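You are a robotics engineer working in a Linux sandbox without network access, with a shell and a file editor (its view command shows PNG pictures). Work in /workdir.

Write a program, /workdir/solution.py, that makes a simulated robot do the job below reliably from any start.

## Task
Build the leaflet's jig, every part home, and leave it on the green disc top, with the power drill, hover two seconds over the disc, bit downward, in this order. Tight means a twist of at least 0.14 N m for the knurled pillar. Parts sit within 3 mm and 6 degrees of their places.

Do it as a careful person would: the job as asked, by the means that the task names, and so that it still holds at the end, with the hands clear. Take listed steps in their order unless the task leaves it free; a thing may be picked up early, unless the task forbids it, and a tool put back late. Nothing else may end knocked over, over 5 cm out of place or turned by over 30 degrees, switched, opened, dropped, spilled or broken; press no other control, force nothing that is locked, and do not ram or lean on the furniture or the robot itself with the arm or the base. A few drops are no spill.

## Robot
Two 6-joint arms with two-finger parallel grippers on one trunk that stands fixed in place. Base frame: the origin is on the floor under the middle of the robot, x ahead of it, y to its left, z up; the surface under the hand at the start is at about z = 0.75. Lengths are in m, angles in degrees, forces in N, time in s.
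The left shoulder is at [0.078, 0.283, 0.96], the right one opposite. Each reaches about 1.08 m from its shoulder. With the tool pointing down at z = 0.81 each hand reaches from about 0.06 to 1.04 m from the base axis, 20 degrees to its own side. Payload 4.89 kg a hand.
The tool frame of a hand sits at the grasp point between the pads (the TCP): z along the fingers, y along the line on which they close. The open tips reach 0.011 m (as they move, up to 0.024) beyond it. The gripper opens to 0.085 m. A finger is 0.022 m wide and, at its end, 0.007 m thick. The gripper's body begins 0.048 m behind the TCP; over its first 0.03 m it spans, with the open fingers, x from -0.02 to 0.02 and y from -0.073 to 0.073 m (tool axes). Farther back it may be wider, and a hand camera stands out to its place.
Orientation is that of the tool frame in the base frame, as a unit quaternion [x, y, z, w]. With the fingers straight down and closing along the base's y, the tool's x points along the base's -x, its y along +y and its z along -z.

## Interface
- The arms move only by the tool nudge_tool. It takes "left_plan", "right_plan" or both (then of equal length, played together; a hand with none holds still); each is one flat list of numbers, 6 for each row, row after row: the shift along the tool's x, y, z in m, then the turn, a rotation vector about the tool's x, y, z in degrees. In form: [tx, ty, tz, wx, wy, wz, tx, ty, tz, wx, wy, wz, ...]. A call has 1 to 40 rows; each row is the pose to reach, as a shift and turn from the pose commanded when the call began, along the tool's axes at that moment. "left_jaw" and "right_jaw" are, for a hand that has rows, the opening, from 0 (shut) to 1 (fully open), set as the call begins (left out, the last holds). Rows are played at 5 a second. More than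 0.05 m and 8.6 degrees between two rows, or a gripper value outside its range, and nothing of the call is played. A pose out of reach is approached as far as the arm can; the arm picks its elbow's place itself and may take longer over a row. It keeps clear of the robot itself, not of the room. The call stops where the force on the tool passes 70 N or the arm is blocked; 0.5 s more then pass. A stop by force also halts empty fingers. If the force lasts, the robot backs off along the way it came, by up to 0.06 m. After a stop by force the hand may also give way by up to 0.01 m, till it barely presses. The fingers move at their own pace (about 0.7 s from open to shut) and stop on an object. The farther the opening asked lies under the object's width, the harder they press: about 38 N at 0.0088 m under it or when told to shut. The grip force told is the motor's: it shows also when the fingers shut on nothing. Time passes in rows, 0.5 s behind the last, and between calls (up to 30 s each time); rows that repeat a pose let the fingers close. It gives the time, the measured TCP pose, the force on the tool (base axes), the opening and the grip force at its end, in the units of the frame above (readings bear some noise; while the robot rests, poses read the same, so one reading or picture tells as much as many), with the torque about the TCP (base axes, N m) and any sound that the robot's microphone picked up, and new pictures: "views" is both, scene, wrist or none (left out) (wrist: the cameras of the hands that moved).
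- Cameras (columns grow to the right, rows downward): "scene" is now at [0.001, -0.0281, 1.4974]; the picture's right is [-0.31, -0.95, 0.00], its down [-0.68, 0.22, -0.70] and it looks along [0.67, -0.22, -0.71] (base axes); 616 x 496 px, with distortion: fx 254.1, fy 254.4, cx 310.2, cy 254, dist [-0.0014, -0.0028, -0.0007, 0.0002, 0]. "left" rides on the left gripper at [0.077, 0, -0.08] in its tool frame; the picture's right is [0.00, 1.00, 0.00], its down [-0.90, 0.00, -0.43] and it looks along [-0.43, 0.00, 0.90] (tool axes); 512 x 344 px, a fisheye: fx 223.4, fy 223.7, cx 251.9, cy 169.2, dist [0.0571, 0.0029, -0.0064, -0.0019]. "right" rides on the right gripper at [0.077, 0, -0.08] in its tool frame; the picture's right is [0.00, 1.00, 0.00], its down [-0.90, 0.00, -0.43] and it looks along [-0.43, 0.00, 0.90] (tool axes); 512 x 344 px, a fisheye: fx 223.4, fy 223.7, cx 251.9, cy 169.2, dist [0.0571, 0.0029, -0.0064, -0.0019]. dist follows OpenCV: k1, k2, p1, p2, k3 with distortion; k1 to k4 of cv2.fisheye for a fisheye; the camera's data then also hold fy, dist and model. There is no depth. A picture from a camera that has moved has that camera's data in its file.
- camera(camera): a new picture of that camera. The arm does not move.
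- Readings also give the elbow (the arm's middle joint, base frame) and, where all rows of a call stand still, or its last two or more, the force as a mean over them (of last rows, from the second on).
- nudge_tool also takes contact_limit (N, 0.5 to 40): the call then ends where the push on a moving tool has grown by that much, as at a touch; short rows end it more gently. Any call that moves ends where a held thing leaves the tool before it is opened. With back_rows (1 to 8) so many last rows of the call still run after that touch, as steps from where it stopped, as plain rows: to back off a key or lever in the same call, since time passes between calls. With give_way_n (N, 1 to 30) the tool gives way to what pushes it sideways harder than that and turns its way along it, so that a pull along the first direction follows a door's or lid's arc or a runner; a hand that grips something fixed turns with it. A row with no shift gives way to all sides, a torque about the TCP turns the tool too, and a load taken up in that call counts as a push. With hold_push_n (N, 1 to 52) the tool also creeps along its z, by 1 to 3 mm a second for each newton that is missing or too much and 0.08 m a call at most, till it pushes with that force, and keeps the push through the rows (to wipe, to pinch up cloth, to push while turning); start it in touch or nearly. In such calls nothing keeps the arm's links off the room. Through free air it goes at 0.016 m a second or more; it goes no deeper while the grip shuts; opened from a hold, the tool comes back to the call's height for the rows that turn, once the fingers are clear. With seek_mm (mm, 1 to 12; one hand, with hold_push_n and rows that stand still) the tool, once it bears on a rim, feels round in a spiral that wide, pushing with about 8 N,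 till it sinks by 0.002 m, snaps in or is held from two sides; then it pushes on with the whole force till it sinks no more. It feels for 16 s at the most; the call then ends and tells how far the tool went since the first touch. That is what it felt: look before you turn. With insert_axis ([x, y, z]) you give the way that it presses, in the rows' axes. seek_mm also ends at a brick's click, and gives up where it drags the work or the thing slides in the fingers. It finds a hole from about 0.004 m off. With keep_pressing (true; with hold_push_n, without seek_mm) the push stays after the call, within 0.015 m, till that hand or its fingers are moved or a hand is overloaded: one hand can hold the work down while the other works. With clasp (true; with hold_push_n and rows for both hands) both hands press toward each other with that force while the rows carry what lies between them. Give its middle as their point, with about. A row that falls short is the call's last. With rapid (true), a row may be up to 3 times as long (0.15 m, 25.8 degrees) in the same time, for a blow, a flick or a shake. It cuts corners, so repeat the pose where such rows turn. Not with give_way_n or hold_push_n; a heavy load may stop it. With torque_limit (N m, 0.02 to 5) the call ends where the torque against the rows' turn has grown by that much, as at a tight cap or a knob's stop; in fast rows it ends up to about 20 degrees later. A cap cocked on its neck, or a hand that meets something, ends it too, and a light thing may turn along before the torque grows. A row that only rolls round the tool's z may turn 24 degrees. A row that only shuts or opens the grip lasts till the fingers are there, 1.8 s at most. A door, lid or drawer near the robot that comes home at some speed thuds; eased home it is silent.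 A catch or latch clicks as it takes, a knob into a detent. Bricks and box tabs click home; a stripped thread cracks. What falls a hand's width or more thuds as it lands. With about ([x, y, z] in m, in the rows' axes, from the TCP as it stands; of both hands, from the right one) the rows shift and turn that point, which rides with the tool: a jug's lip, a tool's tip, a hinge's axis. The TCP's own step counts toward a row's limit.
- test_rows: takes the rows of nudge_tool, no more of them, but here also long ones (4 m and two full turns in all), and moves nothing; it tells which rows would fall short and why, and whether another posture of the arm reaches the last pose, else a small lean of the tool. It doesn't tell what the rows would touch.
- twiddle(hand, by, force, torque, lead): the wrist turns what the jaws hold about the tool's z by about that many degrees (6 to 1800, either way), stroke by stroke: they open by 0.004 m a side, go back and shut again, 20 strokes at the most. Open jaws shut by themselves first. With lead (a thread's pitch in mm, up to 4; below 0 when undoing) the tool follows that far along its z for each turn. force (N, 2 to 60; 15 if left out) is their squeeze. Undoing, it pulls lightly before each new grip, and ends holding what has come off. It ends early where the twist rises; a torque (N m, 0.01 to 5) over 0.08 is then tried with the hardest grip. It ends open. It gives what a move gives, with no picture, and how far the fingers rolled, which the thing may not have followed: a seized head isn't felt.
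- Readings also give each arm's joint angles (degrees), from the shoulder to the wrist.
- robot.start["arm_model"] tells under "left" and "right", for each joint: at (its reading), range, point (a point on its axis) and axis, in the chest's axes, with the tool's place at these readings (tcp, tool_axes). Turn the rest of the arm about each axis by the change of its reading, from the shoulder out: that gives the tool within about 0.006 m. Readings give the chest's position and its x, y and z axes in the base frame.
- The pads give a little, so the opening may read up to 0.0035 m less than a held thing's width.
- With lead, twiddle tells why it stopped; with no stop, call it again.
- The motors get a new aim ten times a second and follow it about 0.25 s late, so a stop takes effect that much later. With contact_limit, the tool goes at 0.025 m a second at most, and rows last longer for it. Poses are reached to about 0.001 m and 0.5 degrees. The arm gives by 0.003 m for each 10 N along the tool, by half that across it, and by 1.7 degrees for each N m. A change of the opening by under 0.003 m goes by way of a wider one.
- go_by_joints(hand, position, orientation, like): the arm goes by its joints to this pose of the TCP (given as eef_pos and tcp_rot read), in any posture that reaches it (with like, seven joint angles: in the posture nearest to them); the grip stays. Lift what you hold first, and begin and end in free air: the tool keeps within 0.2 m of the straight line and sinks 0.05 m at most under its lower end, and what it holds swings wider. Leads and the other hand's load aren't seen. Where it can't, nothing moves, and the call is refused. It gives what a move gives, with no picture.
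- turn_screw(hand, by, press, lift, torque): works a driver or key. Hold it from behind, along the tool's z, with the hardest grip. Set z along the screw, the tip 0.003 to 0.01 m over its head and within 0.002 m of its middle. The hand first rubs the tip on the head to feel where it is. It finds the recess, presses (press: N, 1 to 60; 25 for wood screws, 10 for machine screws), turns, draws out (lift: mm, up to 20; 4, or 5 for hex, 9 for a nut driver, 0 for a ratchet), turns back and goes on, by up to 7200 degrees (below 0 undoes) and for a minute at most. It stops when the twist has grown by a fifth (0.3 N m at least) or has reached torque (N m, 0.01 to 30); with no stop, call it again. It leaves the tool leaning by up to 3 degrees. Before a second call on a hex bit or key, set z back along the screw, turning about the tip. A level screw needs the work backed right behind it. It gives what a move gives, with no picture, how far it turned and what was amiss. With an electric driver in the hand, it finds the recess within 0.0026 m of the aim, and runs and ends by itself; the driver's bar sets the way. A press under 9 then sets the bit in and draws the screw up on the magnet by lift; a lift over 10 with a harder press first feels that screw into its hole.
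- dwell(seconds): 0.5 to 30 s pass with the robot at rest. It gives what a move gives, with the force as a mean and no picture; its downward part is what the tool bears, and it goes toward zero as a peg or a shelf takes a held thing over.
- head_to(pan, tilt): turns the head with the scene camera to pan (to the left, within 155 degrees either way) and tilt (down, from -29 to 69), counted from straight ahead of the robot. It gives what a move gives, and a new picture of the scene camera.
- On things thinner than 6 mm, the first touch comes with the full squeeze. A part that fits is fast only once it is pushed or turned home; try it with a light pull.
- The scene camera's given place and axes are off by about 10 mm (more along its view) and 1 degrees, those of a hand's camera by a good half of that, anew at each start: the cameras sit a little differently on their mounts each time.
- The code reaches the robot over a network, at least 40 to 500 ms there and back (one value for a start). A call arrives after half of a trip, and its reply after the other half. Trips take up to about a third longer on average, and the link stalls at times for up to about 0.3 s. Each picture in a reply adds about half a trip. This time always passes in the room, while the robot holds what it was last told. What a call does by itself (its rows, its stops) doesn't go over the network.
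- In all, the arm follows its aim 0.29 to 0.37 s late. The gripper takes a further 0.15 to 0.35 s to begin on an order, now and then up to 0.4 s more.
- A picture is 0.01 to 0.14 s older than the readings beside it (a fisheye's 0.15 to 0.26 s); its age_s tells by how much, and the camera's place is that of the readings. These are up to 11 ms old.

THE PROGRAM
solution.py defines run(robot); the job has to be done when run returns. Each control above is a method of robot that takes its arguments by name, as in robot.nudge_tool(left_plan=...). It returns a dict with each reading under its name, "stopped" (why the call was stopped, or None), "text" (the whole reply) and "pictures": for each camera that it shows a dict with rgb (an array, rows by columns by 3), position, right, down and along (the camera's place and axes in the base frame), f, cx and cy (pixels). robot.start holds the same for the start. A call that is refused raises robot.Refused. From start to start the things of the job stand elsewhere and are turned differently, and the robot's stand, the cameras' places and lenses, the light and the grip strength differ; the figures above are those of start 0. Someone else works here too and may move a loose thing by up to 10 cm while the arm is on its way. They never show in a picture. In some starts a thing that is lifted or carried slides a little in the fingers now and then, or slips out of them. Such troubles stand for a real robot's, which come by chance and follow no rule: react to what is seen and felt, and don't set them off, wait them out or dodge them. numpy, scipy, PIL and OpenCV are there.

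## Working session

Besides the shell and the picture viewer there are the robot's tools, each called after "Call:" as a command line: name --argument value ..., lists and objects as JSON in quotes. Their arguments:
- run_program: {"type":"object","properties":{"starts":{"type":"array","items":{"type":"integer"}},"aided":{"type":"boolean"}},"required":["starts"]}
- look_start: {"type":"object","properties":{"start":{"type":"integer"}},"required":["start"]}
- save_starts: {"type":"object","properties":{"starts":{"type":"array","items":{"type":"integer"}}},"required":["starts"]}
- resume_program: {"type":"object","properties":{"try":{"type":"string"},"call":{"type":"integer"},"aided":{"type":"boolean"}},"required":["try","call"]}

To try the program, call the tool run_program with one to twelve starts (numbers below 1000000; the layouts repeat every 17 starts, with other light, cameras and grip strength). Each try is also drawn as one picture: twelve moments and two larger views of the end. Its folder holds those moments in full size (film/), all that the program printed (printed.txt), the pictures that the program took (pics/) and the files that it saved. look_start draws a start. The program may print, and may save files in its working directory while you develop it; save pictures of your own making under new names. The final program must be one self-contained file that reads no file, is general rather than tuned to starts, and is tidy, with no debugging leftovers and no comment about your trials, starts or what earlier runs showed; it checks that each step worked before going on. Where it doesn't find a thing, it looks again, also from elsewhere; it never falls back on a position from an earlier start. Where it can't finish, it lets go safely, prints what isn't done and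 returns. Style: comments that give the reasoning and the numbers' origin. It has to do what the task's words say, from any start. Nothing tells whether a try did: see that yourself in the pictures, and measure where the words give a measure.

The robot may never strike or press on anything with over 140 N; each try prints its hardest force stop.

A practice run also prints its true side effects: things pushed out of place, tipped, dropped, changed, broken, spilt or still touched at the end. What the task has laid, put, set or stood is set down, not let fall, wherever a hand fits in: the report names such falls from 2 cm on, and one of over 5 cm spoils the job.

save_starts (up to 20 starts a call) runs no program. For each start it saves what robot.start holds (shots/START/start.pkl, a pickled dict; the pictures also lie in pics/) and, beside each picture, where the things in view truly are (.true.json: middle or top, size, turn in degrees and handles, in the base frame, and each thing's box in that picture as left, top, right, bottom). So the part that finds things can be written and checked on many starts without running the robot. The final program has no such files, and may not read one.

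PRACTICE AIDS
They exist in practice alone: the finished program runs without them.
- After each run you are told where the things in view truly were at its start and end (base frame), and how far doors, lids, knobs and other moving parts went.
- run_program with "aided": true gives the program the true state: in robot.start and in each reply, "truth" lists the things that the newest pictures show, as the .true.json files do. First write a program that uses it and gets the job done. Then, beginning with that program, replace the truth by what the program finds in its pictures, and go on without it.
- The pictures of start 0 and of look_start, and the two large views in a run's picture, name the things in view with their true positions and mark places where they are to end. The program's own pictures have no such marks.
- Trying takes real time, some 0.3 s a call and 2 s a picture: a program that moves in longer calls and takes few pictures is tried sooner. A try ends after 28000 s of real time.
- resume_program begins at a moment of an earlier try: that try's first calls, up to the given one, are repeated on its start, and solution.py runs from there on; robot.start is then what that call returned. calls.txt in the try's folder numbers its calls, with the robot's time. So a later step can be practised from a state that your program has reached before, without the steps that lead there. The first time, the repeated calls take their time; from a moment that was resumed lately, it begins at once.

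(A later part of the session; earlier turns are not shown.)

```bash
cd /workdir && cat src/20_find.py
```

```text
# ---------------------------------------------------------------- board, disc and drill

def spot_board(views, near):
    """The wooden board's pose, or None. It is nearly square, so its yaw counts within a quarter turn."""
    grid = level_grid(near, (0.3, 0.3), BOARD_Z, 0.002)
    for middle, yaw, length, width in rectangles(views, "wood", grid, 5):  # the grate's bars glint in its colour
        if abs(length - BOARD_SIZE[0]) < 0.02 and abs(width - BOARD_SIZE[1]) < 0.025:
            return Pose(middle, wrap(yaw, 90))
    return None


def on_board(board, place, margin=0.0):
    local = (at(place, BOARD_Z) - board.place) @ turn("z", board.yaw)
    return abs(local[0]) < BOARD_SIZE[1] / 2 - margin and abs(local[1]) < BOARD_SIZE[0] / 2 - margin


def white_balance(view, board):
    """Channel gains that give the board the colour which it has under a neutral cast."""
    rgb, seen = view.sample(level_grid(board.place, (0.1, 0.1), BOARD_Z, 0.004))
    wood = np.median(rgb[seen & is_colour("wood", rgb)] / view.balance, axis=0)
    return np.array([1.14, 1.0, 0.76]) * wood[1] / wood


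def spot_disc(views):
    """The middle of the disc's top face and the share of its rim that shows there.

    The face is bluer than the green shoulder round it, by 0.05 in the logarithm of blue over green.
    """
    step = 0.004
    grid = level_grid((0.75, -0.3), (0.65, 0.75), DISC_Z, step)
    votes = np.zeros(grid.shape[:2])
    angles = range(0, 360, 4)
    for view in views:
        rgb, seen = view.sample(grid)
        rgb = ndimage.gaussian_filter(rgb, (1, 1, 0))
        seen = ndimage.binary_erosion(seen & (rgb[..., 1] > 60), iterations=3)
        slope = np.stack(np.gradient(np.log((rgb[..., 2] + 4) / (rgb[..., 1] + 4))), -1) * seen[..., None]
        size = np.linalg.norm(slope, axis=-1) + 1e-9
        for out in (heading(a)[:2] for a in angles):
            rim = np.minimum(size / 0.01, 1) * (slope @ out < -0.9 * size)
            votes += ndimage.shift(rim, np.round(-out * DISC_TOP_RADIUS / step), order=0)
    best = np.unravel_index(ndimage.gaussian_filter(votes, 1).argmax(), votes.shape)
    return grid[best], votes[best] / len(angles) / len(views)


def spot_drill(views, floor):
    """The standing drill's pose (foot under its handle, heading of its bit) from its orange marks, or None.

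    The leaflet and the bridge show orange too, so both marks must be at their heights in two pictures.
    """
    rays = []
    for view in views:
        mask = is_colour("bridge", view.raw * view.balance) & (view.free() > 0)
        _, _, stats, middles = cv2.connectedComponentsWithStats(mask.astype(np.uint8))
        rays += [(view.place, view.ray(m), s[cv2.CC_STAT_AREA] / view.focal[0] ** 2)
                 for s, m in zip(stats[1:], middles[1:])]
    marks = []
    for _, _, height in DRILL_MARKS:
        points = []
        for place, ray, size in rays:
            way = (floor + height - place[2]) / min(ray[2], -1e-6)
            if 0.05 < way < 0.7 and 80e-6 < size * way ** 2 < 900e-6:  # the marks show 150 to 750 square mm
                points.append(place + way * ray)
        groups = [[q for q in points if apart(p, q) < 0.008] for p in points]
        marks.append([(np.median(g, axis=0), len(g)) for g in groups if len(g) > 1])
    spacing = DRILL_MARKS[1][0] - DRILL_MARKS[0][0]
    pairs = [(m + n, switch, release) for (switch, m), (release, n) in itertools.product(*marks)
             if abs(apart(switch, release) - spacing) < 0.008]
    if not pairs:
        return None
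    _, switch, release = max(pairs, key=lambda pair: pair[0])
    yaw = bearing(release - switch)
    return Pose(at(switch - heading(yaw) * DRILL_MARKS[0][0], floor), yaw)


# ---------------------------------------------------------------- pillars and bushes

SCREEN = np.array([p for p in itertools.product(np.arange(-0.0275, 0.028, 0.0025), repeat=2) if np.hypot(*p) < 0.028])


def likeness(part, rgb):
    """0 to 1. Steel is the one neutral colour here: the floor under the grate is teal, the board warm."""
    if part is BUSH:
        return is_colour("bush", rgb).astype(float)
    r, g, b = (rgb[..., i] + 4 for i in range(3))
    return np.exp(-(np.log(r / b) / 0.2) ** 2 - (np.log(g * g / r / b) / 0.2) ** 2) * np.clip(g / 20 - 1.3, 0, 1)


def spot_parts(views, part, middle, half):
    """Places where a part may stand, the likeliest first: round patches of its colour with none round them."""
    step = 0.0015
    grid = level_grid(middle, half, TABLE_Z + 0.005 + part.steps[1][1], step)
    samples = [view.sample(grid) for view in views]
    count = np.sum([seen for _, seen in samples], 0)
    like = np.sum([likeness(part, rgb) * seen for rgb, seen in samples], 0) / np.maximum(count, 1)
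    radius = np.hypot(*np.mgrid[-16:17, -16:17]) * step
    inside, ring = radius < 0.011, (radius > 0.017) & (radius < 0.024)
    score = cv2.filter2D(like, -1, inside / inside.sum() - 1.5 * ring / ring.sum())
    peaks = np.argwhere((score == ndimage.maximum_filter(score, 15)) & (score > 0.15))
    return [(grid[i, j], score[i, j]) for i, j in sorted(peaks, key=lambda p: -score[p[0], p[1]])]


def pierced(part, axis, points, toward, ways):
    """Whether a line from each point (counted from the part's middle) runs through the part."""
    spots = points[:, None] + ways[:, None] * toward
    along = spots @ axis
    off = (spots ** 2).sum(-1) - along ** 2
    return np.any([(abs(along + part.middle - (low + high) / 2) < (high - low) / 2) & (off < (0.97 * radius) ** 2)
                   for low, high, radius in part.steps], (0, 2))


def part_edges(part, axis, toward):
    """Points and tangents of the rims and flanks that show from a direction."""
    side = unit(np.cross(axis, toward) + 1e-6)
    front = np.cross(side, axis)
    rows = []
    for low, high, radius in part.steps:
        angles = np.linspace(0, 2 * np.pi, round(radius * 2400), endpoint=False)[:, None]
        out, round_ = np.cos(angles) * side + np.sin(angles) * front, np.cos(angles) * front - np.sin(angles) * side
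        rows += [np.hstack([axis * (h - part.middle) + radius * out, round_]) for h in (low, high)]
        heights = np.arange(low + 0.001, high, 0.002 / max(axis @ np.cross(toward, side), 0.05))
        rows += [[*(axis * (h - part.middle) + r * side), *axis] for h in heights for r in (-radius, radius)]
    rows = np.vstack(rows)
    rows = rows[~pierced(part, axis, rows[:, :3], toward, np.arange(0.001, 0.03, 0.002))]
    return rows[:, :3], rows[:, 3:]


class PartSight:
    """Scores a pose of a part in one picture: contrast along its edges, times its colour within over that round it."""

    def __init__(self, view, part):
        self.view, self.part = view, part
        rgb = view.raw * view.balance
        seen = view.free().astype(np.float32)
        slopes = np.gradient(np.log(ndimage.gaussian_filter(rgb, (0.6, 0.6, 0)) + 15), axis=(1, 0))
        self.slopes = [(slope * seen[..., None]).astype(np.float32) for slope in slopes]
        self.colour = np.dstack([likeness(part, rgb) * seen, seen]).astype(np.float32)

    def scores(self, lie, shifts):
        view, (middle, axis) = self.view, lie
        toward = unit(view.place - middle)
        moves = view.project(middle + shifts) - view.project(middle)

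        def read(image, pixels):
            return cv2.remap(image, (pixels[:, None] + moves).astype(np.float32), None, cv2.INTER_LINEAR)

        points, tangents = part_edges(self.part, axis, toward)
        pixels = view.project(middle + points)
        along = view.project(middle + points + 1e-4 * tangents) - pixels
        along = (along / np.linalg.norm(along, axis=1, keepdims=True)).astype(np.float32)[..., None, None]
        slope = read(self.slopes[0], pixels) * along[:, 1] - read(self.slopes[1], pixels) * along[:, 0]
        edges = np.tanh(np.sqrt(np.einsum("ijk,ijk->ij", slope, slope)) / 0.25).mean(0)
        side = unit(np.cross(axis, toward) + 1e-6)
        screen = SCREEN @ np.array([side, np.cross(side, toward)])
        covered = pierced(self.part, axis, screen, toward, np.arange(-0.02, 0.021, 0.002))
        colour = read(self.colour, view.project(middle + screen))
        inside, outside = colour[covered].mean(0), colour[~covered].mean(0)
        return edges * np.maximum(inside[:, 0] / (inside[:, 1] + 0.05) - outside[:, 0] / (outside[:, 1] + 0.05), 0)


def lowest(part, axis):
    """How far the part reaches under its middle."""
    return max(radius * np.hypot(axis[0], axis[1]) - (h - part.middle) * axis[2]
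               for low, high, radius in part.steps for h in (low, high))


def resting(part, near, floors):
    """The ways in which a part may stand or lie on one of the heights `floors`."""
    axes = [turn("z", yaw) @ turn("y", tilt) @ UP for tilt in part.tilts for yaw in range(0, 360, 24 if tilt % 180 else 360)]
    lies = [Lie(at(near, floor + lowest(part, axis)), axis) for floor in floors for axis in axes]
    return lies + [Lie(at(near, BOARD_Z + part.middle - part.steps[0][1]), UP)] * (BOARD_Z in floors)  # in its hole


def fit_part(views, part, lies, reach):
    """Fits a part, beginning with each of `lies` shifted by up to `reach`. Returns its lie and each view's score."""
    sights = [PartSight(view, part) for view in views]
    cube = np.array(list(itertools.product(range(-2, 3), repeat=3)))

    def ranked(lies, shifts):
        found = []
        for lie in lies:
            scores = np.mean([sight.scores(lie, shifts) for sight in sights], 0)
            found.append((scores.max(), Lie(lie.middle + shifts[scores.argmax()], lie.axis)))
        return sorted(found, key=lambda pair: -pair[0])

    def refined(lie):
        standing = abs(lie.axis[2]) > 0.999
        for swing, step in ((0.2, 0.001), (0.1, 0.0007), (0.1, 0.0005), (0.05, 0.0003)):
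            side = unit(np.cross(lie.axis, UP) + 1e-6)
            swings = [(0, 0)] if standing else itertools.product((-swing, 0, swing), repeat=2)
            axes = [unit(lie.axis + a * side + b * np.cross(side, lie.axis)) for a, b in swings]
            score, lie = ranked([Lie(lie.middle, axis) for axis in axes], cube * step)[0]
        return score * (1.1 if standing else 1), lie  # two more unknowns fit any picture a little better

    rough = [lie for _, lie in ranked(lies, level_grid((0, 0), (reach, reach), 0, 0.0015).reshape(-1, 3))]
    _, lie = max(map(refined, rough[:3] + [lie for lie in rough[3:] if lie.axis[2] > 0.999]), key=lambda pair: pair[0])
    return lie, [sight.scores(lie, np.zeros((1, 3)))[0] for sight in sights]
```

```bash
cd /workdir && cat src/30_hand.py
```

```text
# ---------------------------------------------------------------- the room and the arms

class Room:
    """The things found so far, for the arms to keep clear of: the robot's own moves don't heed the room."""

    def __init__(self):
        self.disc = None
        self.things = {}  # name: (pose, shape)

    def gap(self, balls, skip=()):
        """The least distance of balls (rows of x, y, z, radius) from all things but those named."""
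        points = balls[:, :3]
        gaps = [points[:, 2] - (0 if "table" in skip else TABLE_Z)]
        if self.disc is not None and "disc" not in skip:
            out, over = np.linalg.norm(points[:, :2] - self.disc[:2], axis=1), points[:, 2] - DISC_Z
            shoulder = 0.6 * (out - DISC_TOP_RADIUS) + 0.8 * over - 0.015
            gaps.append(np.max([out - DISC_RADIUS, over, shoulder], 0))
        for name, (pose, shape) in self.things.items():
            local = (points - pose.place) @ turn("z", pose.yaw)
            for middle, half, rounding in () if name in skip else shape:
                over = abs(local - middle) - half
                gaps.append(np.linalg.norm(np.maximum(over, 0), axis=1) + np.minimum(over.max(1), 0) - rounding)
        return float((np.min(gaps, 0) - balls[:, 3]).min())


def balls_of(pose, shape):
    return np.array([(*within(pose, np.add(middle, np.multiply(half, corner))), rounding)
                     for middle, half, rounding in shape
                     for corner in itertools.product(*[(-1, 0, 1) if h else (0,) for h in half])])


def moved(balls, place, axes):
    return np.hstack([balls[:, :3] @ axes.T + place, balls[:, 3:]])


def held(balls, place, axes):
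    """Balls in the axes of the tool that holds them."""
    return np.hstack([(balls[:, :3] - place) @ axes, balls[:, 3:]])


def gripper_balls(width):
    tip = finger_reach(width)
    balls = [(0, 0, -0.1, 0.037), (0.082, 0, -0.095, 0.024), (0.05, 0, -0.1, 0.018), (-0.038, 0, -0.098, 0.02)]
    for side in (-1, 1):
        balls += [(x, side * (width / 2 + 0.004), tip - back, 0.004) for x in (-0.007, 0.007) for back in (0.004, 0.018)]
        balls += [(0, side * (width / 2 + 0.008), tip - 0.036, 0.015), (0, side * (width / 2 + 0.014), -0.045, 0.02),
                  (0, side * 0.05, -0.068, 0.023), (0, side * 0.018, -0.068, 0.023)]
    return np.array(balls)


class Arm:
    """Reach and clearance of one arm. A goal is a tool pose, (place, axes).

    From the robot's arm model: upper arm 0.425 and forearm 0.392 long, a step of 0.134 inward, a neck of 0.1,
    and 0.242 from the wrist's middle to the TCP. The arm keeps its elbow up, as it starts.
    """

    def __init__(self, start, side, room):
        self.side, self.room = side, room
        self.root = np.add(start["arm_model"][side]["point"][0], start["chest position"])
        self.outward = np.sign(self.root[1])
        self.load = np.zeros((0, 4))  # what the hand carries, as balls in the tool's axes

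    def posture(self, place, axes):
        """The last joint's angle, and balls that cover the links, or None where the arm can't work."""
        wrist = place - 0.242 * axes[:, 2]
        span = max(apart(wrist, self.root), 0.2)
        out = heading(bearing(wrist - self.root) + self.outward * np.degrees(np.arcsin(0.134 / span)))
        left = np.array([-out[1], out[0], 0])
        neck = np.cross(axes[:, 2], left)
        square = np.linalg.norm(neck)  # near zero, two wrist joints line up
        neck /= square + 1e-9
        roll = np.degrees(np.arctan2(neck @ axes[:, 1], -neck @ axes[:, 0]))
        knuckle = wrist - 0.1 * neck
        end = knuckle + self.outward * 0.134 * left
        reach = np.linalg.norm(end - self.root)
        if span < 0.25 or square < 0.35 or abs(roll) > 172 or not 0.2 < reach < 0.808:
            return roll, None
        along = (end - self.root) / reach
        part = (0.425 ** 2 - 0.392 ** 2 + reach ** 2) / (2 * reach)
        elbow = self.root + along * part + np.cross(along, left) * np.sqrt(0.425 ** 2 - part ** 2)
        links = ((elbow, end, 10, 0.045), (end + self.outward * 0.02 * left, knuckle, 5, 0.045),
                 (knuckle - 0.025 * neck, wrist, 4, 0.045), (wrist - 0.025 * axes[:, 2], place - 0.13 * axes[:, 2], 5, 0.043))
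        return roll, np.vstack([np.linspace((*a, r), (*b, r), n) for a, b, n, r in links])

    def route(self, goals, step=0.045, swing=8.0):
        """Rows from the first goal through the others, within the robot's limits of 0.05 m and 8.6 degrees."""
        rows = []
        for (p, a), (q, b) in zip(goals, goals[1:]):
            # The shortest turn may cross the last joint's end stop: then that joint's share is laid out apart.
            first, last = self.posture(p, a)[0], self.posture(q, b)[0]
            if abs(last - first) < 120:
                first = last = 0.0
            a = a @ turn("z", -first)
            rotation = Rotation.from_matrix(a.T @ b @ turn("z", -last)).as_rotvec()
            angle = np.degrees(np.linalg.norm(rotation)) + abs(last - first)
            n = int(max(np.linalg.norm(q - p) / step, angle / swing)) + 1
            rows += [(p + (q - p) * t, a @ Rotation.from_rotvec(rotation * t).as_matrix() @ turn("z", first + (last - first) * t))
                     for t in np.arange(1, n + 1) / n]
        return rows

    def gap(self, goals, width, skip=(), load=None):
        """The least clearance on the way through the goals; -1 out of reach. The gripper may touch `skip`."""
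        gripper = np.vstack([gripper_balls(width), self.load if load is None else load])
        rolls = [self.posture(*goal)[0] for goal in goals]
        if load is not None and np.any(abs(np.diff(rolls)) >= 120):  # the wrist would unwind and tip the load
            return -1.0
        least, before = 1.0, None
        for place, axes in goals[:1] + self.route(goals, 0.025, 12.0):
            roll, links = self.posture(place, axes)
            if links is None or before is not None and abs(roll - before) > 90:
                return -1.0
            least = min(least, self.room.gap(links), self.room.gap(moved(gripper, place, axes), skip))
            before = roll
        return least


class Hand(Arm):
    """Moves, grips and looks."""

    def __init__(self, robot, side, room):
        super().__init__(robot.start, side, room)
        self.robot = robot
        self.mount, self.balance = np.zeros(6), np.ones(3)
        self.heard = ""
        self.thing, self.thing_width = None, 0.0  # what it holds
        self.read(robot.start)

    def read(self, reply):
        self.reply = reply
        self.place = np.array(reply[self.side + "_eef_pos"])
        self.axes = Rotation.from_quat(reply[self.side + "_tcp_rot"]).as_matrix()
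        self.aim = self.now  # the commanded pose, from which the robot counts its rows
        self.width = reply[self.side + "_width"]
        self.force = np.array(reply.get(self.side + "_mean force", reply[self.side + "_wrist_force"]))
        self.twist = np.dot(reply[self.side + "_ft_torque"], self.axes[:, 2])
        self.heard += "".join(line for line in reply["text"].split("\n") if line.startswith("heard"))

    @property
    def now(self):
        return self.place, self.axes

    def play(self, rows, opening=None, **options):
        """Plays rows of shifts and turns in the tool's axes. Returns why the call stopped, or None."""
        options[self.side + "_plan"] = [float(v) for row in rows for v in row]
        if opening is not None:
            options[self.side + "_jaw"] = float(np.clip(opening / OPENING, 0, 1))
        place, axes = self.aim
        place, axes = place + axes @ rows[-1][:3], axes @ Rotation.from_rotvec(rows[-1][3:], degrees=True).as_matrix()
        try:
            self.read(self.robot.nudge_tool(**options))
        except self.robot.Refused as why:
            raise Trouble(f"a move was refused: {why}") from None
        # Each move ends with a fresh error of about 0.001, so the measured place only slowly corrects the aim.
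        if not self.reply["stopped"] and "hold_push_n" not in options and np.linalg.norm(place - self.place) < 0.01:
            self.aim = place + (self.place - place) * 0.25, axes
        return self.reply["stopped"]

    def go(self, *goals, step=0.045, swing=8.0, opening=None, **options):
        """Straight lines through the goals. Only a move that was meant to touch may be stopped."""
        while goals:
            start, start_axes = self.aim
            rows = self.route([self.aim, *goals], step, swing)
            count = min(39, int(160 / swing)) if len(rows) > 20 else 20  # a call turns by less than a half turn
            rows, goals = rows[:count] + rows[-1:] * (len(rows) <= count), rows[count:]
            stopped = self.play([(*(place - start) @ start_axes,
                                  *Rotation.from_matrix(start_axes.T @ axes).as_rotvec(degrees=True))
                                 for place, axes in rows], opening, **options)
            self.check()
            if stopped and not options:
                raise Trouble(f"the {self.side} hand was stopped: {stopped}")
            if stopped:
                return stopped
        return None

    def way_to(self, goal, width, skip=()):
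        """Goals of a clear way there, or None: straight, else over the things, else round their near side."""
        ends = min(self.gap([self.now], width, skip), self.gap([goal], width, skip)) - 0.002
        back = heading(bearing(self.root - goal[0]))
        ways = [[goal]] + [[(at(place + back * away, max(place[2], z)), axes) for place, axes in (self.now, goal)] + [goal]
                           for z in (0.88, 0.94, 1.04, 1.12) for away in (0.0, 0.08, 0.16)]
        return next((way for need in (0.02, 0.008) for way in ways
                     if self.gap([self.now] + way, width, skip) > np.clip(ends, -0.01, need)), None)

    def travel(self, goal, opening=None, skip=(), **pace):
        way = self.way_to(goal, max(self.width, opening or 0), skip)
        if way is None:
            raise Trouble(f"the {self.side} hand has no clear way")
        self.go(*way, opening=opening, **pace)

    def feel(self, shift, limit):
        """Moves till it pushes with `limit`; rows of 0.003 end that gently. Tells whether it touched."""
        return self.go((self.aim[0] + shift, self.aim[1]), step=0.003, swing=4.0, contact_limit=limit) is not None

    def rest(self, opening=None, rows=3, **options):
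        return self.play(np.zeros((rows, 6)), opening, **options)

    def holds(self, width):
        """The pads give by up to 0.0035, and a thing may sit a little askew."""
        return -0.006 < self.width - width < 0.005 and self.reply[self.side + "_grasp_force"] > 8

    def grasp(self, grip, thing, width, balls):
        """Feels its way to the grip from just before it and shuts. `balls` cover the thing as it stands."""
        if self.feel(grip[0] - self.aim[0], 6) and (grip[0] - self.place) @ grip[1][:, 2] > 0.004:
            raise Trouble(f"the fingers met something on the way to the {thing}")
        self.rest(0.0)
        if not self.holds(width):
            self.rest(width + 0.02)
            raise Trouble(f"the fingers missed the {thing}")
        self.thing, self.thing_width, self.load = thing, width, held(balls, *self.now)
        self.room.things.pop(thing, None)

    def check(self):
        if self.thing is not None and not self.holds(self.thing_width):
            thing, self.thing, self.load = self.thing, None, self.load[:0]
            raise Trouble(f"the {thing} slipped out of the fingers")

    def let_go(self, margin=0.016):
        self.thing, self.load = None, self.load[:0]
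        self.rest(self.width + margin)

    def set_down(self, goal, weight):
        """From 0.01 over the goal, lowers the thing till its support bears its weight."""
        self.go(raised(goal, 0.01), step=0.015, swing=4.0)
        if not self.feel(goal[0] - UP * 0.012 - self.place, weight):
            raise Trouble(f"nothing bears the {self.thing}")

    def look(self):
        reply = self.robot.camera(camera=self.side)
        return View(reply["pictures"][self.side], self.mount, self.balance, self.width)

    def look_at(self, target, distances, yaws, leans=(0, 15, 30), sides=(0.0,), sight=10):
        """A picture from the first clear pose that has the target `sight` degrees off the fingers' direction.

        The picture's middle lies at 25 degrees; beyond it the fingers begin to hide things.
        """
        for distance, lean, side, yaw in itertools.product(distances, leans, sides, yaws):
            axes = tool(yaw, lean)
            goal = target + axes @ ((0, side, 0) - CAMERA_AT - distance * turn("y", -sight) @ UP), axes
            if self.gap([goal], self.width) > 0.02 and self.way_to(goal, self.width):
                self.travel(goal)
                return self.look()
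        return None
```

```bash
cd /workdir && cat src/35_drill.py src/36_jig.py; cat dev/wrap.py
```

```text
# ---------------------------------------------------------------- ways to hold the drill

CARRY_Z = BOARD_Z + 0.018  # of the drill's foot on its way over table and board: too low for a fall to harm


def head_grip(drill, lean, flip, skew):
    """From above, over the centre of mass, so that the drill hangs upright. Leaning back gains reach.

    The TCP stays 0.008 to 0.013 over the head's axis, for the gripper's body to clear the housing.
    """
    point = DRILL_HEAD + (0.006 * lean / 45, 0, 0.008 + 0.005 * lean / 45)
    return within(drill, point), tool(drill.yaw + 180 + skew, lean) @ turn("z", flip)


def handle_grip(drill, side):
    """From the side, fingers before and behind the handle: with the bit down, the drill lies on one of them.

    The fingers point 22 degrees down, so that the camera under them clears the board.
    """
    return within(drill, DRILL_HANDLE), tool(drill.yaw - 90 * side, 68)


def carrying(start, end, style):
    """Goals that carry the drill upright from over one pose to over another."""
    return [head_grip(Pose(at(start.place + (end.place - start.place) * t, CARRY_Z),
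                           start.yaw + wrap(end.yaw - start.yaw) * t), *style) for t in np.linspace(0, 1, 4)]


def hovering(disc, height, side, yaw):
    """The tool pose that puts the bit straight down, its tip `height` over the disc's middle."""
    axes = turn("z", yaw) @ turn("y", 90)
    return disc + UP * height + axes @ (DRILL_HANDLE - DRILL_TIP), axes @ tool(-90 * side, 68)


def plan_hover(arm, drill):
    """The clearest way from the standing drill to the hover: (clearance, side, goals from the grip on)."""
    best = (-1.0, None, None)
    for side in (1, -1):
        grip = handle_grip(drill, side)
        gap = arm.gap([backed(grip, 0.07), grip], OPENING, ("drill",))
        if gap <= 0:
            continue
        load = held(balls_of(drill, DRILL_SHAPE), *grip)
        clear = (at(grip[0] + 0.06 * heading(bearing(arm.root - grip[0])), DISC_Z + 0.16), grip[1])
        for off in (0, -25, 25):  # the fingers point about along the arm
            yaw = bearing(arm.room.disc - arm.root) + off + side * 112
            way = [raised(grip, 0.03), clear, hovering(arm.room.disc, 0.13, side, yaw), hovering(arm.room.disc, 0.05, side, yaw)]
            least = min(gap, arm.gap(way, HANDLE_DEPTH, ("drill", "board", "table"), load))
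            if least > best[0] + 0.005:
                best = (least, side, way)
    return best


def plan_carry(arms, start, end):
    """An arm and a head grip that can take the drill from one pose to another, or None.

    With the camera toward the chuck the hand can lean by 30 degrees; turned round (flip), by 45.
    """
    styles = [(lean, 0, 0) for lean in range(0, 31, 5)]
    styles += [(lean, 180, skew) for skew in (0, 6, -6) for lean in (35, 40, 45)]
    for style, arm in itertools.product(styles, arms):
        grips = [head_grip(pose, *style) for pose in (start, end)]
        if all(arm.gap([raised(backed(grip, 0.03), 0.05), grip], OPENING, ("drill",)) > 0.012 for grip in grips):
            load = held(balls_of(start, DRILL_SHAPE), *grips[0])
            if arm.gap(carrying(start, end, style), HEAD_WIDTH, ("drill", "board", "table"), load) > 0.012:
                return arm, style
    return None


def plan_stand(left, right, drill, board):
    """Where on the board to stand the drill, so that the right hand has room to take it by the handle."""
    stands = []
    for x, y, off in itertools.product((-0.045, 0.0), (-0.055, 0.0, 0.055), (0, -15, 15, -30)):
        middle = within(board, (x, y, 0))
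        for side in (1, -1):
            yaw = bearing(middle - right.root) - 8 + off + 90 * side
            stand = Pose(middle - heading(yaw) * DRILL_SHAPE[0][0][0], yaw)
            grip = handle_grip(stand, side)
            gap = min(right.gap([grip], OPENING, ("drill", "board", "table")), right.room.gap(balls_of(stand, DRILL_SHAPE), ("drill", "board", "table")))
            stands.append((min(gap, 0.03) - 1e-4 * abs(wrap(yaw - drill.yaw)), gap, stand))
    for _, gap, stand in sorted(stands, key=lambda s: -s[0]):
        if gap > 0.012 and plan_hover(right, stand)[0] > 0.012 and plan_carry((left, right), drill, stand):
            return stand
    return None


# ---------------------------------------------------------------- ways to hold the jig's parts

STROKE = 165  # degrees a stroke: within the last joint's range, and the camera stays off the drill's side
JIG_NAMES = ("base", "bridge", "board")


def grip_height(part):
    """Of the TCP over the part's foot: the tips end 0.002 over the gripped step's lower edge."""
    return part.steps[1][0] + 0.002 + TIPS


def plate_grip(plate, pose, yaw, lean=0):
    """Across the plate's middle, the tips 0.002 over its support."""
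    c, s, _ = heading(lean)
    return pose.place + UP * (0.002 - plate.thick + finger_reach(plate.width) * c + 0.011 * s), tool(yaw, lean)


def plan_plate_grip(arm, plate, pose, leans=(0,)):
    """The most upright clear grip as (turn from the plate's yaw, lean), or None."""
    for lean in leans:
        for yaw in sorted((pose.yaw, pose.yaw + 180), key=lambda y: abs(wrap(y + 20 * arm.outward))):
            grip = plate_grip(plate, pose, yaw, lean)
            if arm.gap([backed(grip, 0.04), grip, raised(grip, 0.035)], plate.width + 0.02, JIG_NAMES + ("table",)) > 0.01:
                return yaw - pose.yaw, lean
    return None


def plan_strokes(arm, hole):
    """The clearest range for the wrist's strokes over a hole: (clearance, the yaw at which they begin)."""
    def gap(yaw):
        goals = [(hole + UP * z, tool(yaw - STROKE * t)) for z, t in ((0.06, 0), (0.03, 0), (0.03, 0.5), (0.03, 1))]
        return min(arm.gap(goals, 0.036, JIG_NAMES), 0.03)
    return max(((gap(yaw), yaw) for yaw in (30, 45, 15, 60, 0, 75, 90)), key=lambda pair: pair[0])


def hole_of(plate, pose, index):
    return within(pose, (plate.holes[index][0], 0, 0))


def plan_site(arm, base, board):
    """Where to build: where the base lies, unless the drill's bit hangs in the wrist's way there."""
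    def gap(pose):
        return min(plan_strokes(arm, hole_of(BASE, pose, index))[0] for index in (0, 3))

    if gap(base) > 0.018:
        return base
    sites = [Pose(base.place + (x, y, 0), base.yaw) for x in (0, -0.012) for y in np.arange(0.015, 0.11, 0.015)]
    sites = [s for s in sites if all(on_board(board, hole_of(BASE, s, index), 0.005) for index in (0, 3))
             and arm.room.gap(balls_of(s, PLATE_SHAPE[BASE]), ("base", "board", "table")) > 0.015]
    return max([base] + sites, key=lambda s: min(gap(s), 0.025))


def plan_handover(left, right, jig, board):
    """A pose on the board where the left hand can set the jig down and the right hand can take it, or None."""
    style = plan_plate_grip(left, BASE, jig)
    for lean, (x, y) in itertools.product((0, 10, 20), ((-0.04, -0.05), (-0.04, 0.0), (0.0, -0.05), (-0.04, 0.05))):
        place = at(within(board, (x, y, 0)), BOARD_Z + BASE.thick)
        pose = Pose(place, bearing(place - right.root) - 8)
        for end in (Pose(place, pose.yaw + half) for half in sorted((-180, 0, 180), key=lambda h: abs(pose.yaw + h - jig.yaw))):
            grip = plate_grip(BASE, end, end.yaw + style[0])
            if left.gap([raised(grip, 0.04), grip], BASE.width + 0.02, JIG_NAMES) > 0.012 and plan_plate_grip(right, BASE, end, (lean,)):
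                return end
    return None


# ==== development logging (not part of the final program)
import pickle as _pickle, sys as _sys, time as _time, traceback as _tb
_LOG, _VIEWS, _TRUTH, _ERR = [], [], {}, []
def _r(v, n=4): return np.round(np.asarray(v, float), n).tolist()
def _who():
    names = [f.name for f in _tb.extract_stack() if f.name not in ('<module>', '<listcomp>', '<genexpr>', 'run', '_run', 'attempt', '_who', '_log') and not f.name.startswith('_')]
    return '/'.join(names[-5:])
def _log(s): _LOG.append(s)
def _truth(o):
    for t in o.get('truth') or []:
        if 'centre' not in t or 'tilt' not in t or 'disc' in t['name']: continue
        seen = _TRUTH.setdefault(t['name'], [])
        key = (*t['centre'], t['yaw'] if 'jig' in t['name'] or 'power' in t['name'] else 0, t['tilt'])
        if key not in seen[-3:]:
            seen.append(key); _log(f"        TRUE {t['name']} {t['centre']} yaw {t['yaw']} tilt {t['tilt']}")
_play, _look = Hand.play, Hand.look
def _play2(self, rows, opening=None, **k):
    meant = self.aim[0] + self.aim[1] @ rows[-1][:3]
    out = _play(self, rows, opening, **k); o = self.reply
    if not out and 'hold_push_n' not in k: _ERR.append((np.linalg.norm(rows[-1][:3]), *(self.place - meant)))
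    known = ('time_s', 'left_', 'right_', 'chest', 'head pan', 'left joints', 'right joints', 'truth')
    extra = [l[:200] for l in o['text'].split('\n') if l and not l.startswith(known)]
    tilt = np.degrees(np.arccos(np.clip(-self.axes[2, 2], -1, 1)))
    _log(f"{o['time_s']:.1f} {self.side[0]} {_who()} n={len(rows)} {'' if opening is None else round(opening,3)}{k or ''} p={_r(self.place)} yaw={bearing(self.axes[:,1])-90:.1f} lean={tilt:.1f} F={_r(self.force,1)} T={o[self.side+'_ft_torque']} w={self.width} g={o[self.side+'_grasp_force']} {extra or ''}")
    return out
def _look2(self):
    o = self.robot.camera(camera=self.side)
    _VIEWS.append(dict(who=_who(), side=self.side, pic=o['pictures'][self.side], mount=self.mount, balance=self.balance, width=self.width, place=self.place, axes=self.axes, truth=o.get('truth'), time=o.get('time_s')))
    _log(f"      view {len(_VIEWS)-1} {_who()}"); _truth(o)
    return View(o['pictures'][self.side], self.mount, self.balance, self.width)
Hand.play, Hand.look = _play2, _look2
def _spy(name, show):
    f = globals()[name]
    def _g(*a, **k):
        out = f(*a, **k); _log(f"      {name} {show(out)}"); return out
    globals()[name] = _g
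_pose = lambda p: p and f"{_r(p.place)} {p.yaw:.1f}"
_spy('fit_plates', lambda o: f"{[(p.name, _pose(q)) for p, q in o[0].items()]} {_r(o[1]) or ''} share {o[2]:.2f}")
_spy('fit_part', lambda o: f"{_r(o[0])} {o[1]:.2f}")
_spy('spot_drill', _pose); _spy('spot_board', _pose)
_spy('spot_disc', lambda o: f"{_r(o[0])} {o[1]:.2f}")
_spy('spot_parts', lambda o: [(_r(p[:2], 3), round(float(s), 2)) for p, s in o[:5]])
_attempt = Job.attempt
def _attempt2(self, step, *a):
    t = max(self.left.reply['time_s'], self.right.reply['time_s'])
    _log(f"==== {step.__name__} {a} t={t}")
    _STATES.append((step.__name__, repr(a), t, _CALLS[0], repr(_plain({k: v for k, v in vars(self).items() if k not in ('robot', 'left', 'right', 'room')})), repr(_plain(vars(self.room))),
        [repr(_plain({k: v for k, v in vars(h).items() if k not in ('robot', 'room', 'reply')})) for h in (self.left, self.right)]))
    return _attempt(self, step, *a)
_STATES, _CALLS = [], [0]
class _Code(str):
    def __repr__(self): return str(self)
def _plain(v):
    for n in ('BASE', 'BRIDGE', 'PILLAR', 'BUSH'):
        if v is globals()[n]: return _Code(n)
    if isinstance(v, np.ndarray): return _Code(f"np.array({v.tolist()}).reshape({v.shape})")
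    if isinstance(v, np.generic): return v.item()
    if hasattr(v, '_fields'): return _Code(f"{type(v).__name__}(*{[_plain(x) for x in v]!r})")
    if isinstance(v, dict): return {_plain(k): _plain(x) for k, x in v.items()}
    if isinstance(v, (list, tuple, set)): return type(v)(_plain(x) for x in v)
    return v
class _Counting:
    def __init__(self, robot): self._r = robot
    def __getattr__(self, n):
        f = getattr(self._r, n)
        if n in ('start', 'Refused'): return f
        def g(**k):
            _CALLS[0] += 1; return f(**k)
        return g
Job.attempt = _attempt2
_print = print
def print(*a):
    _print(*a); _log('!!!! ' + ' '.join(map(str, a)))
_run = run
def run(robot):
    try: _run(_Counting(robot))
    finally:
        np.save('err.npy', np.array(_ERR)); open('log.txt', 'w').write('\n'.join(_LOG) + '\n'); _pickle.dump(_VIEWS, open('views.pkl', 'wb')); _pickle.dump(_STATES, open('states.pkl', 'wb'))
```

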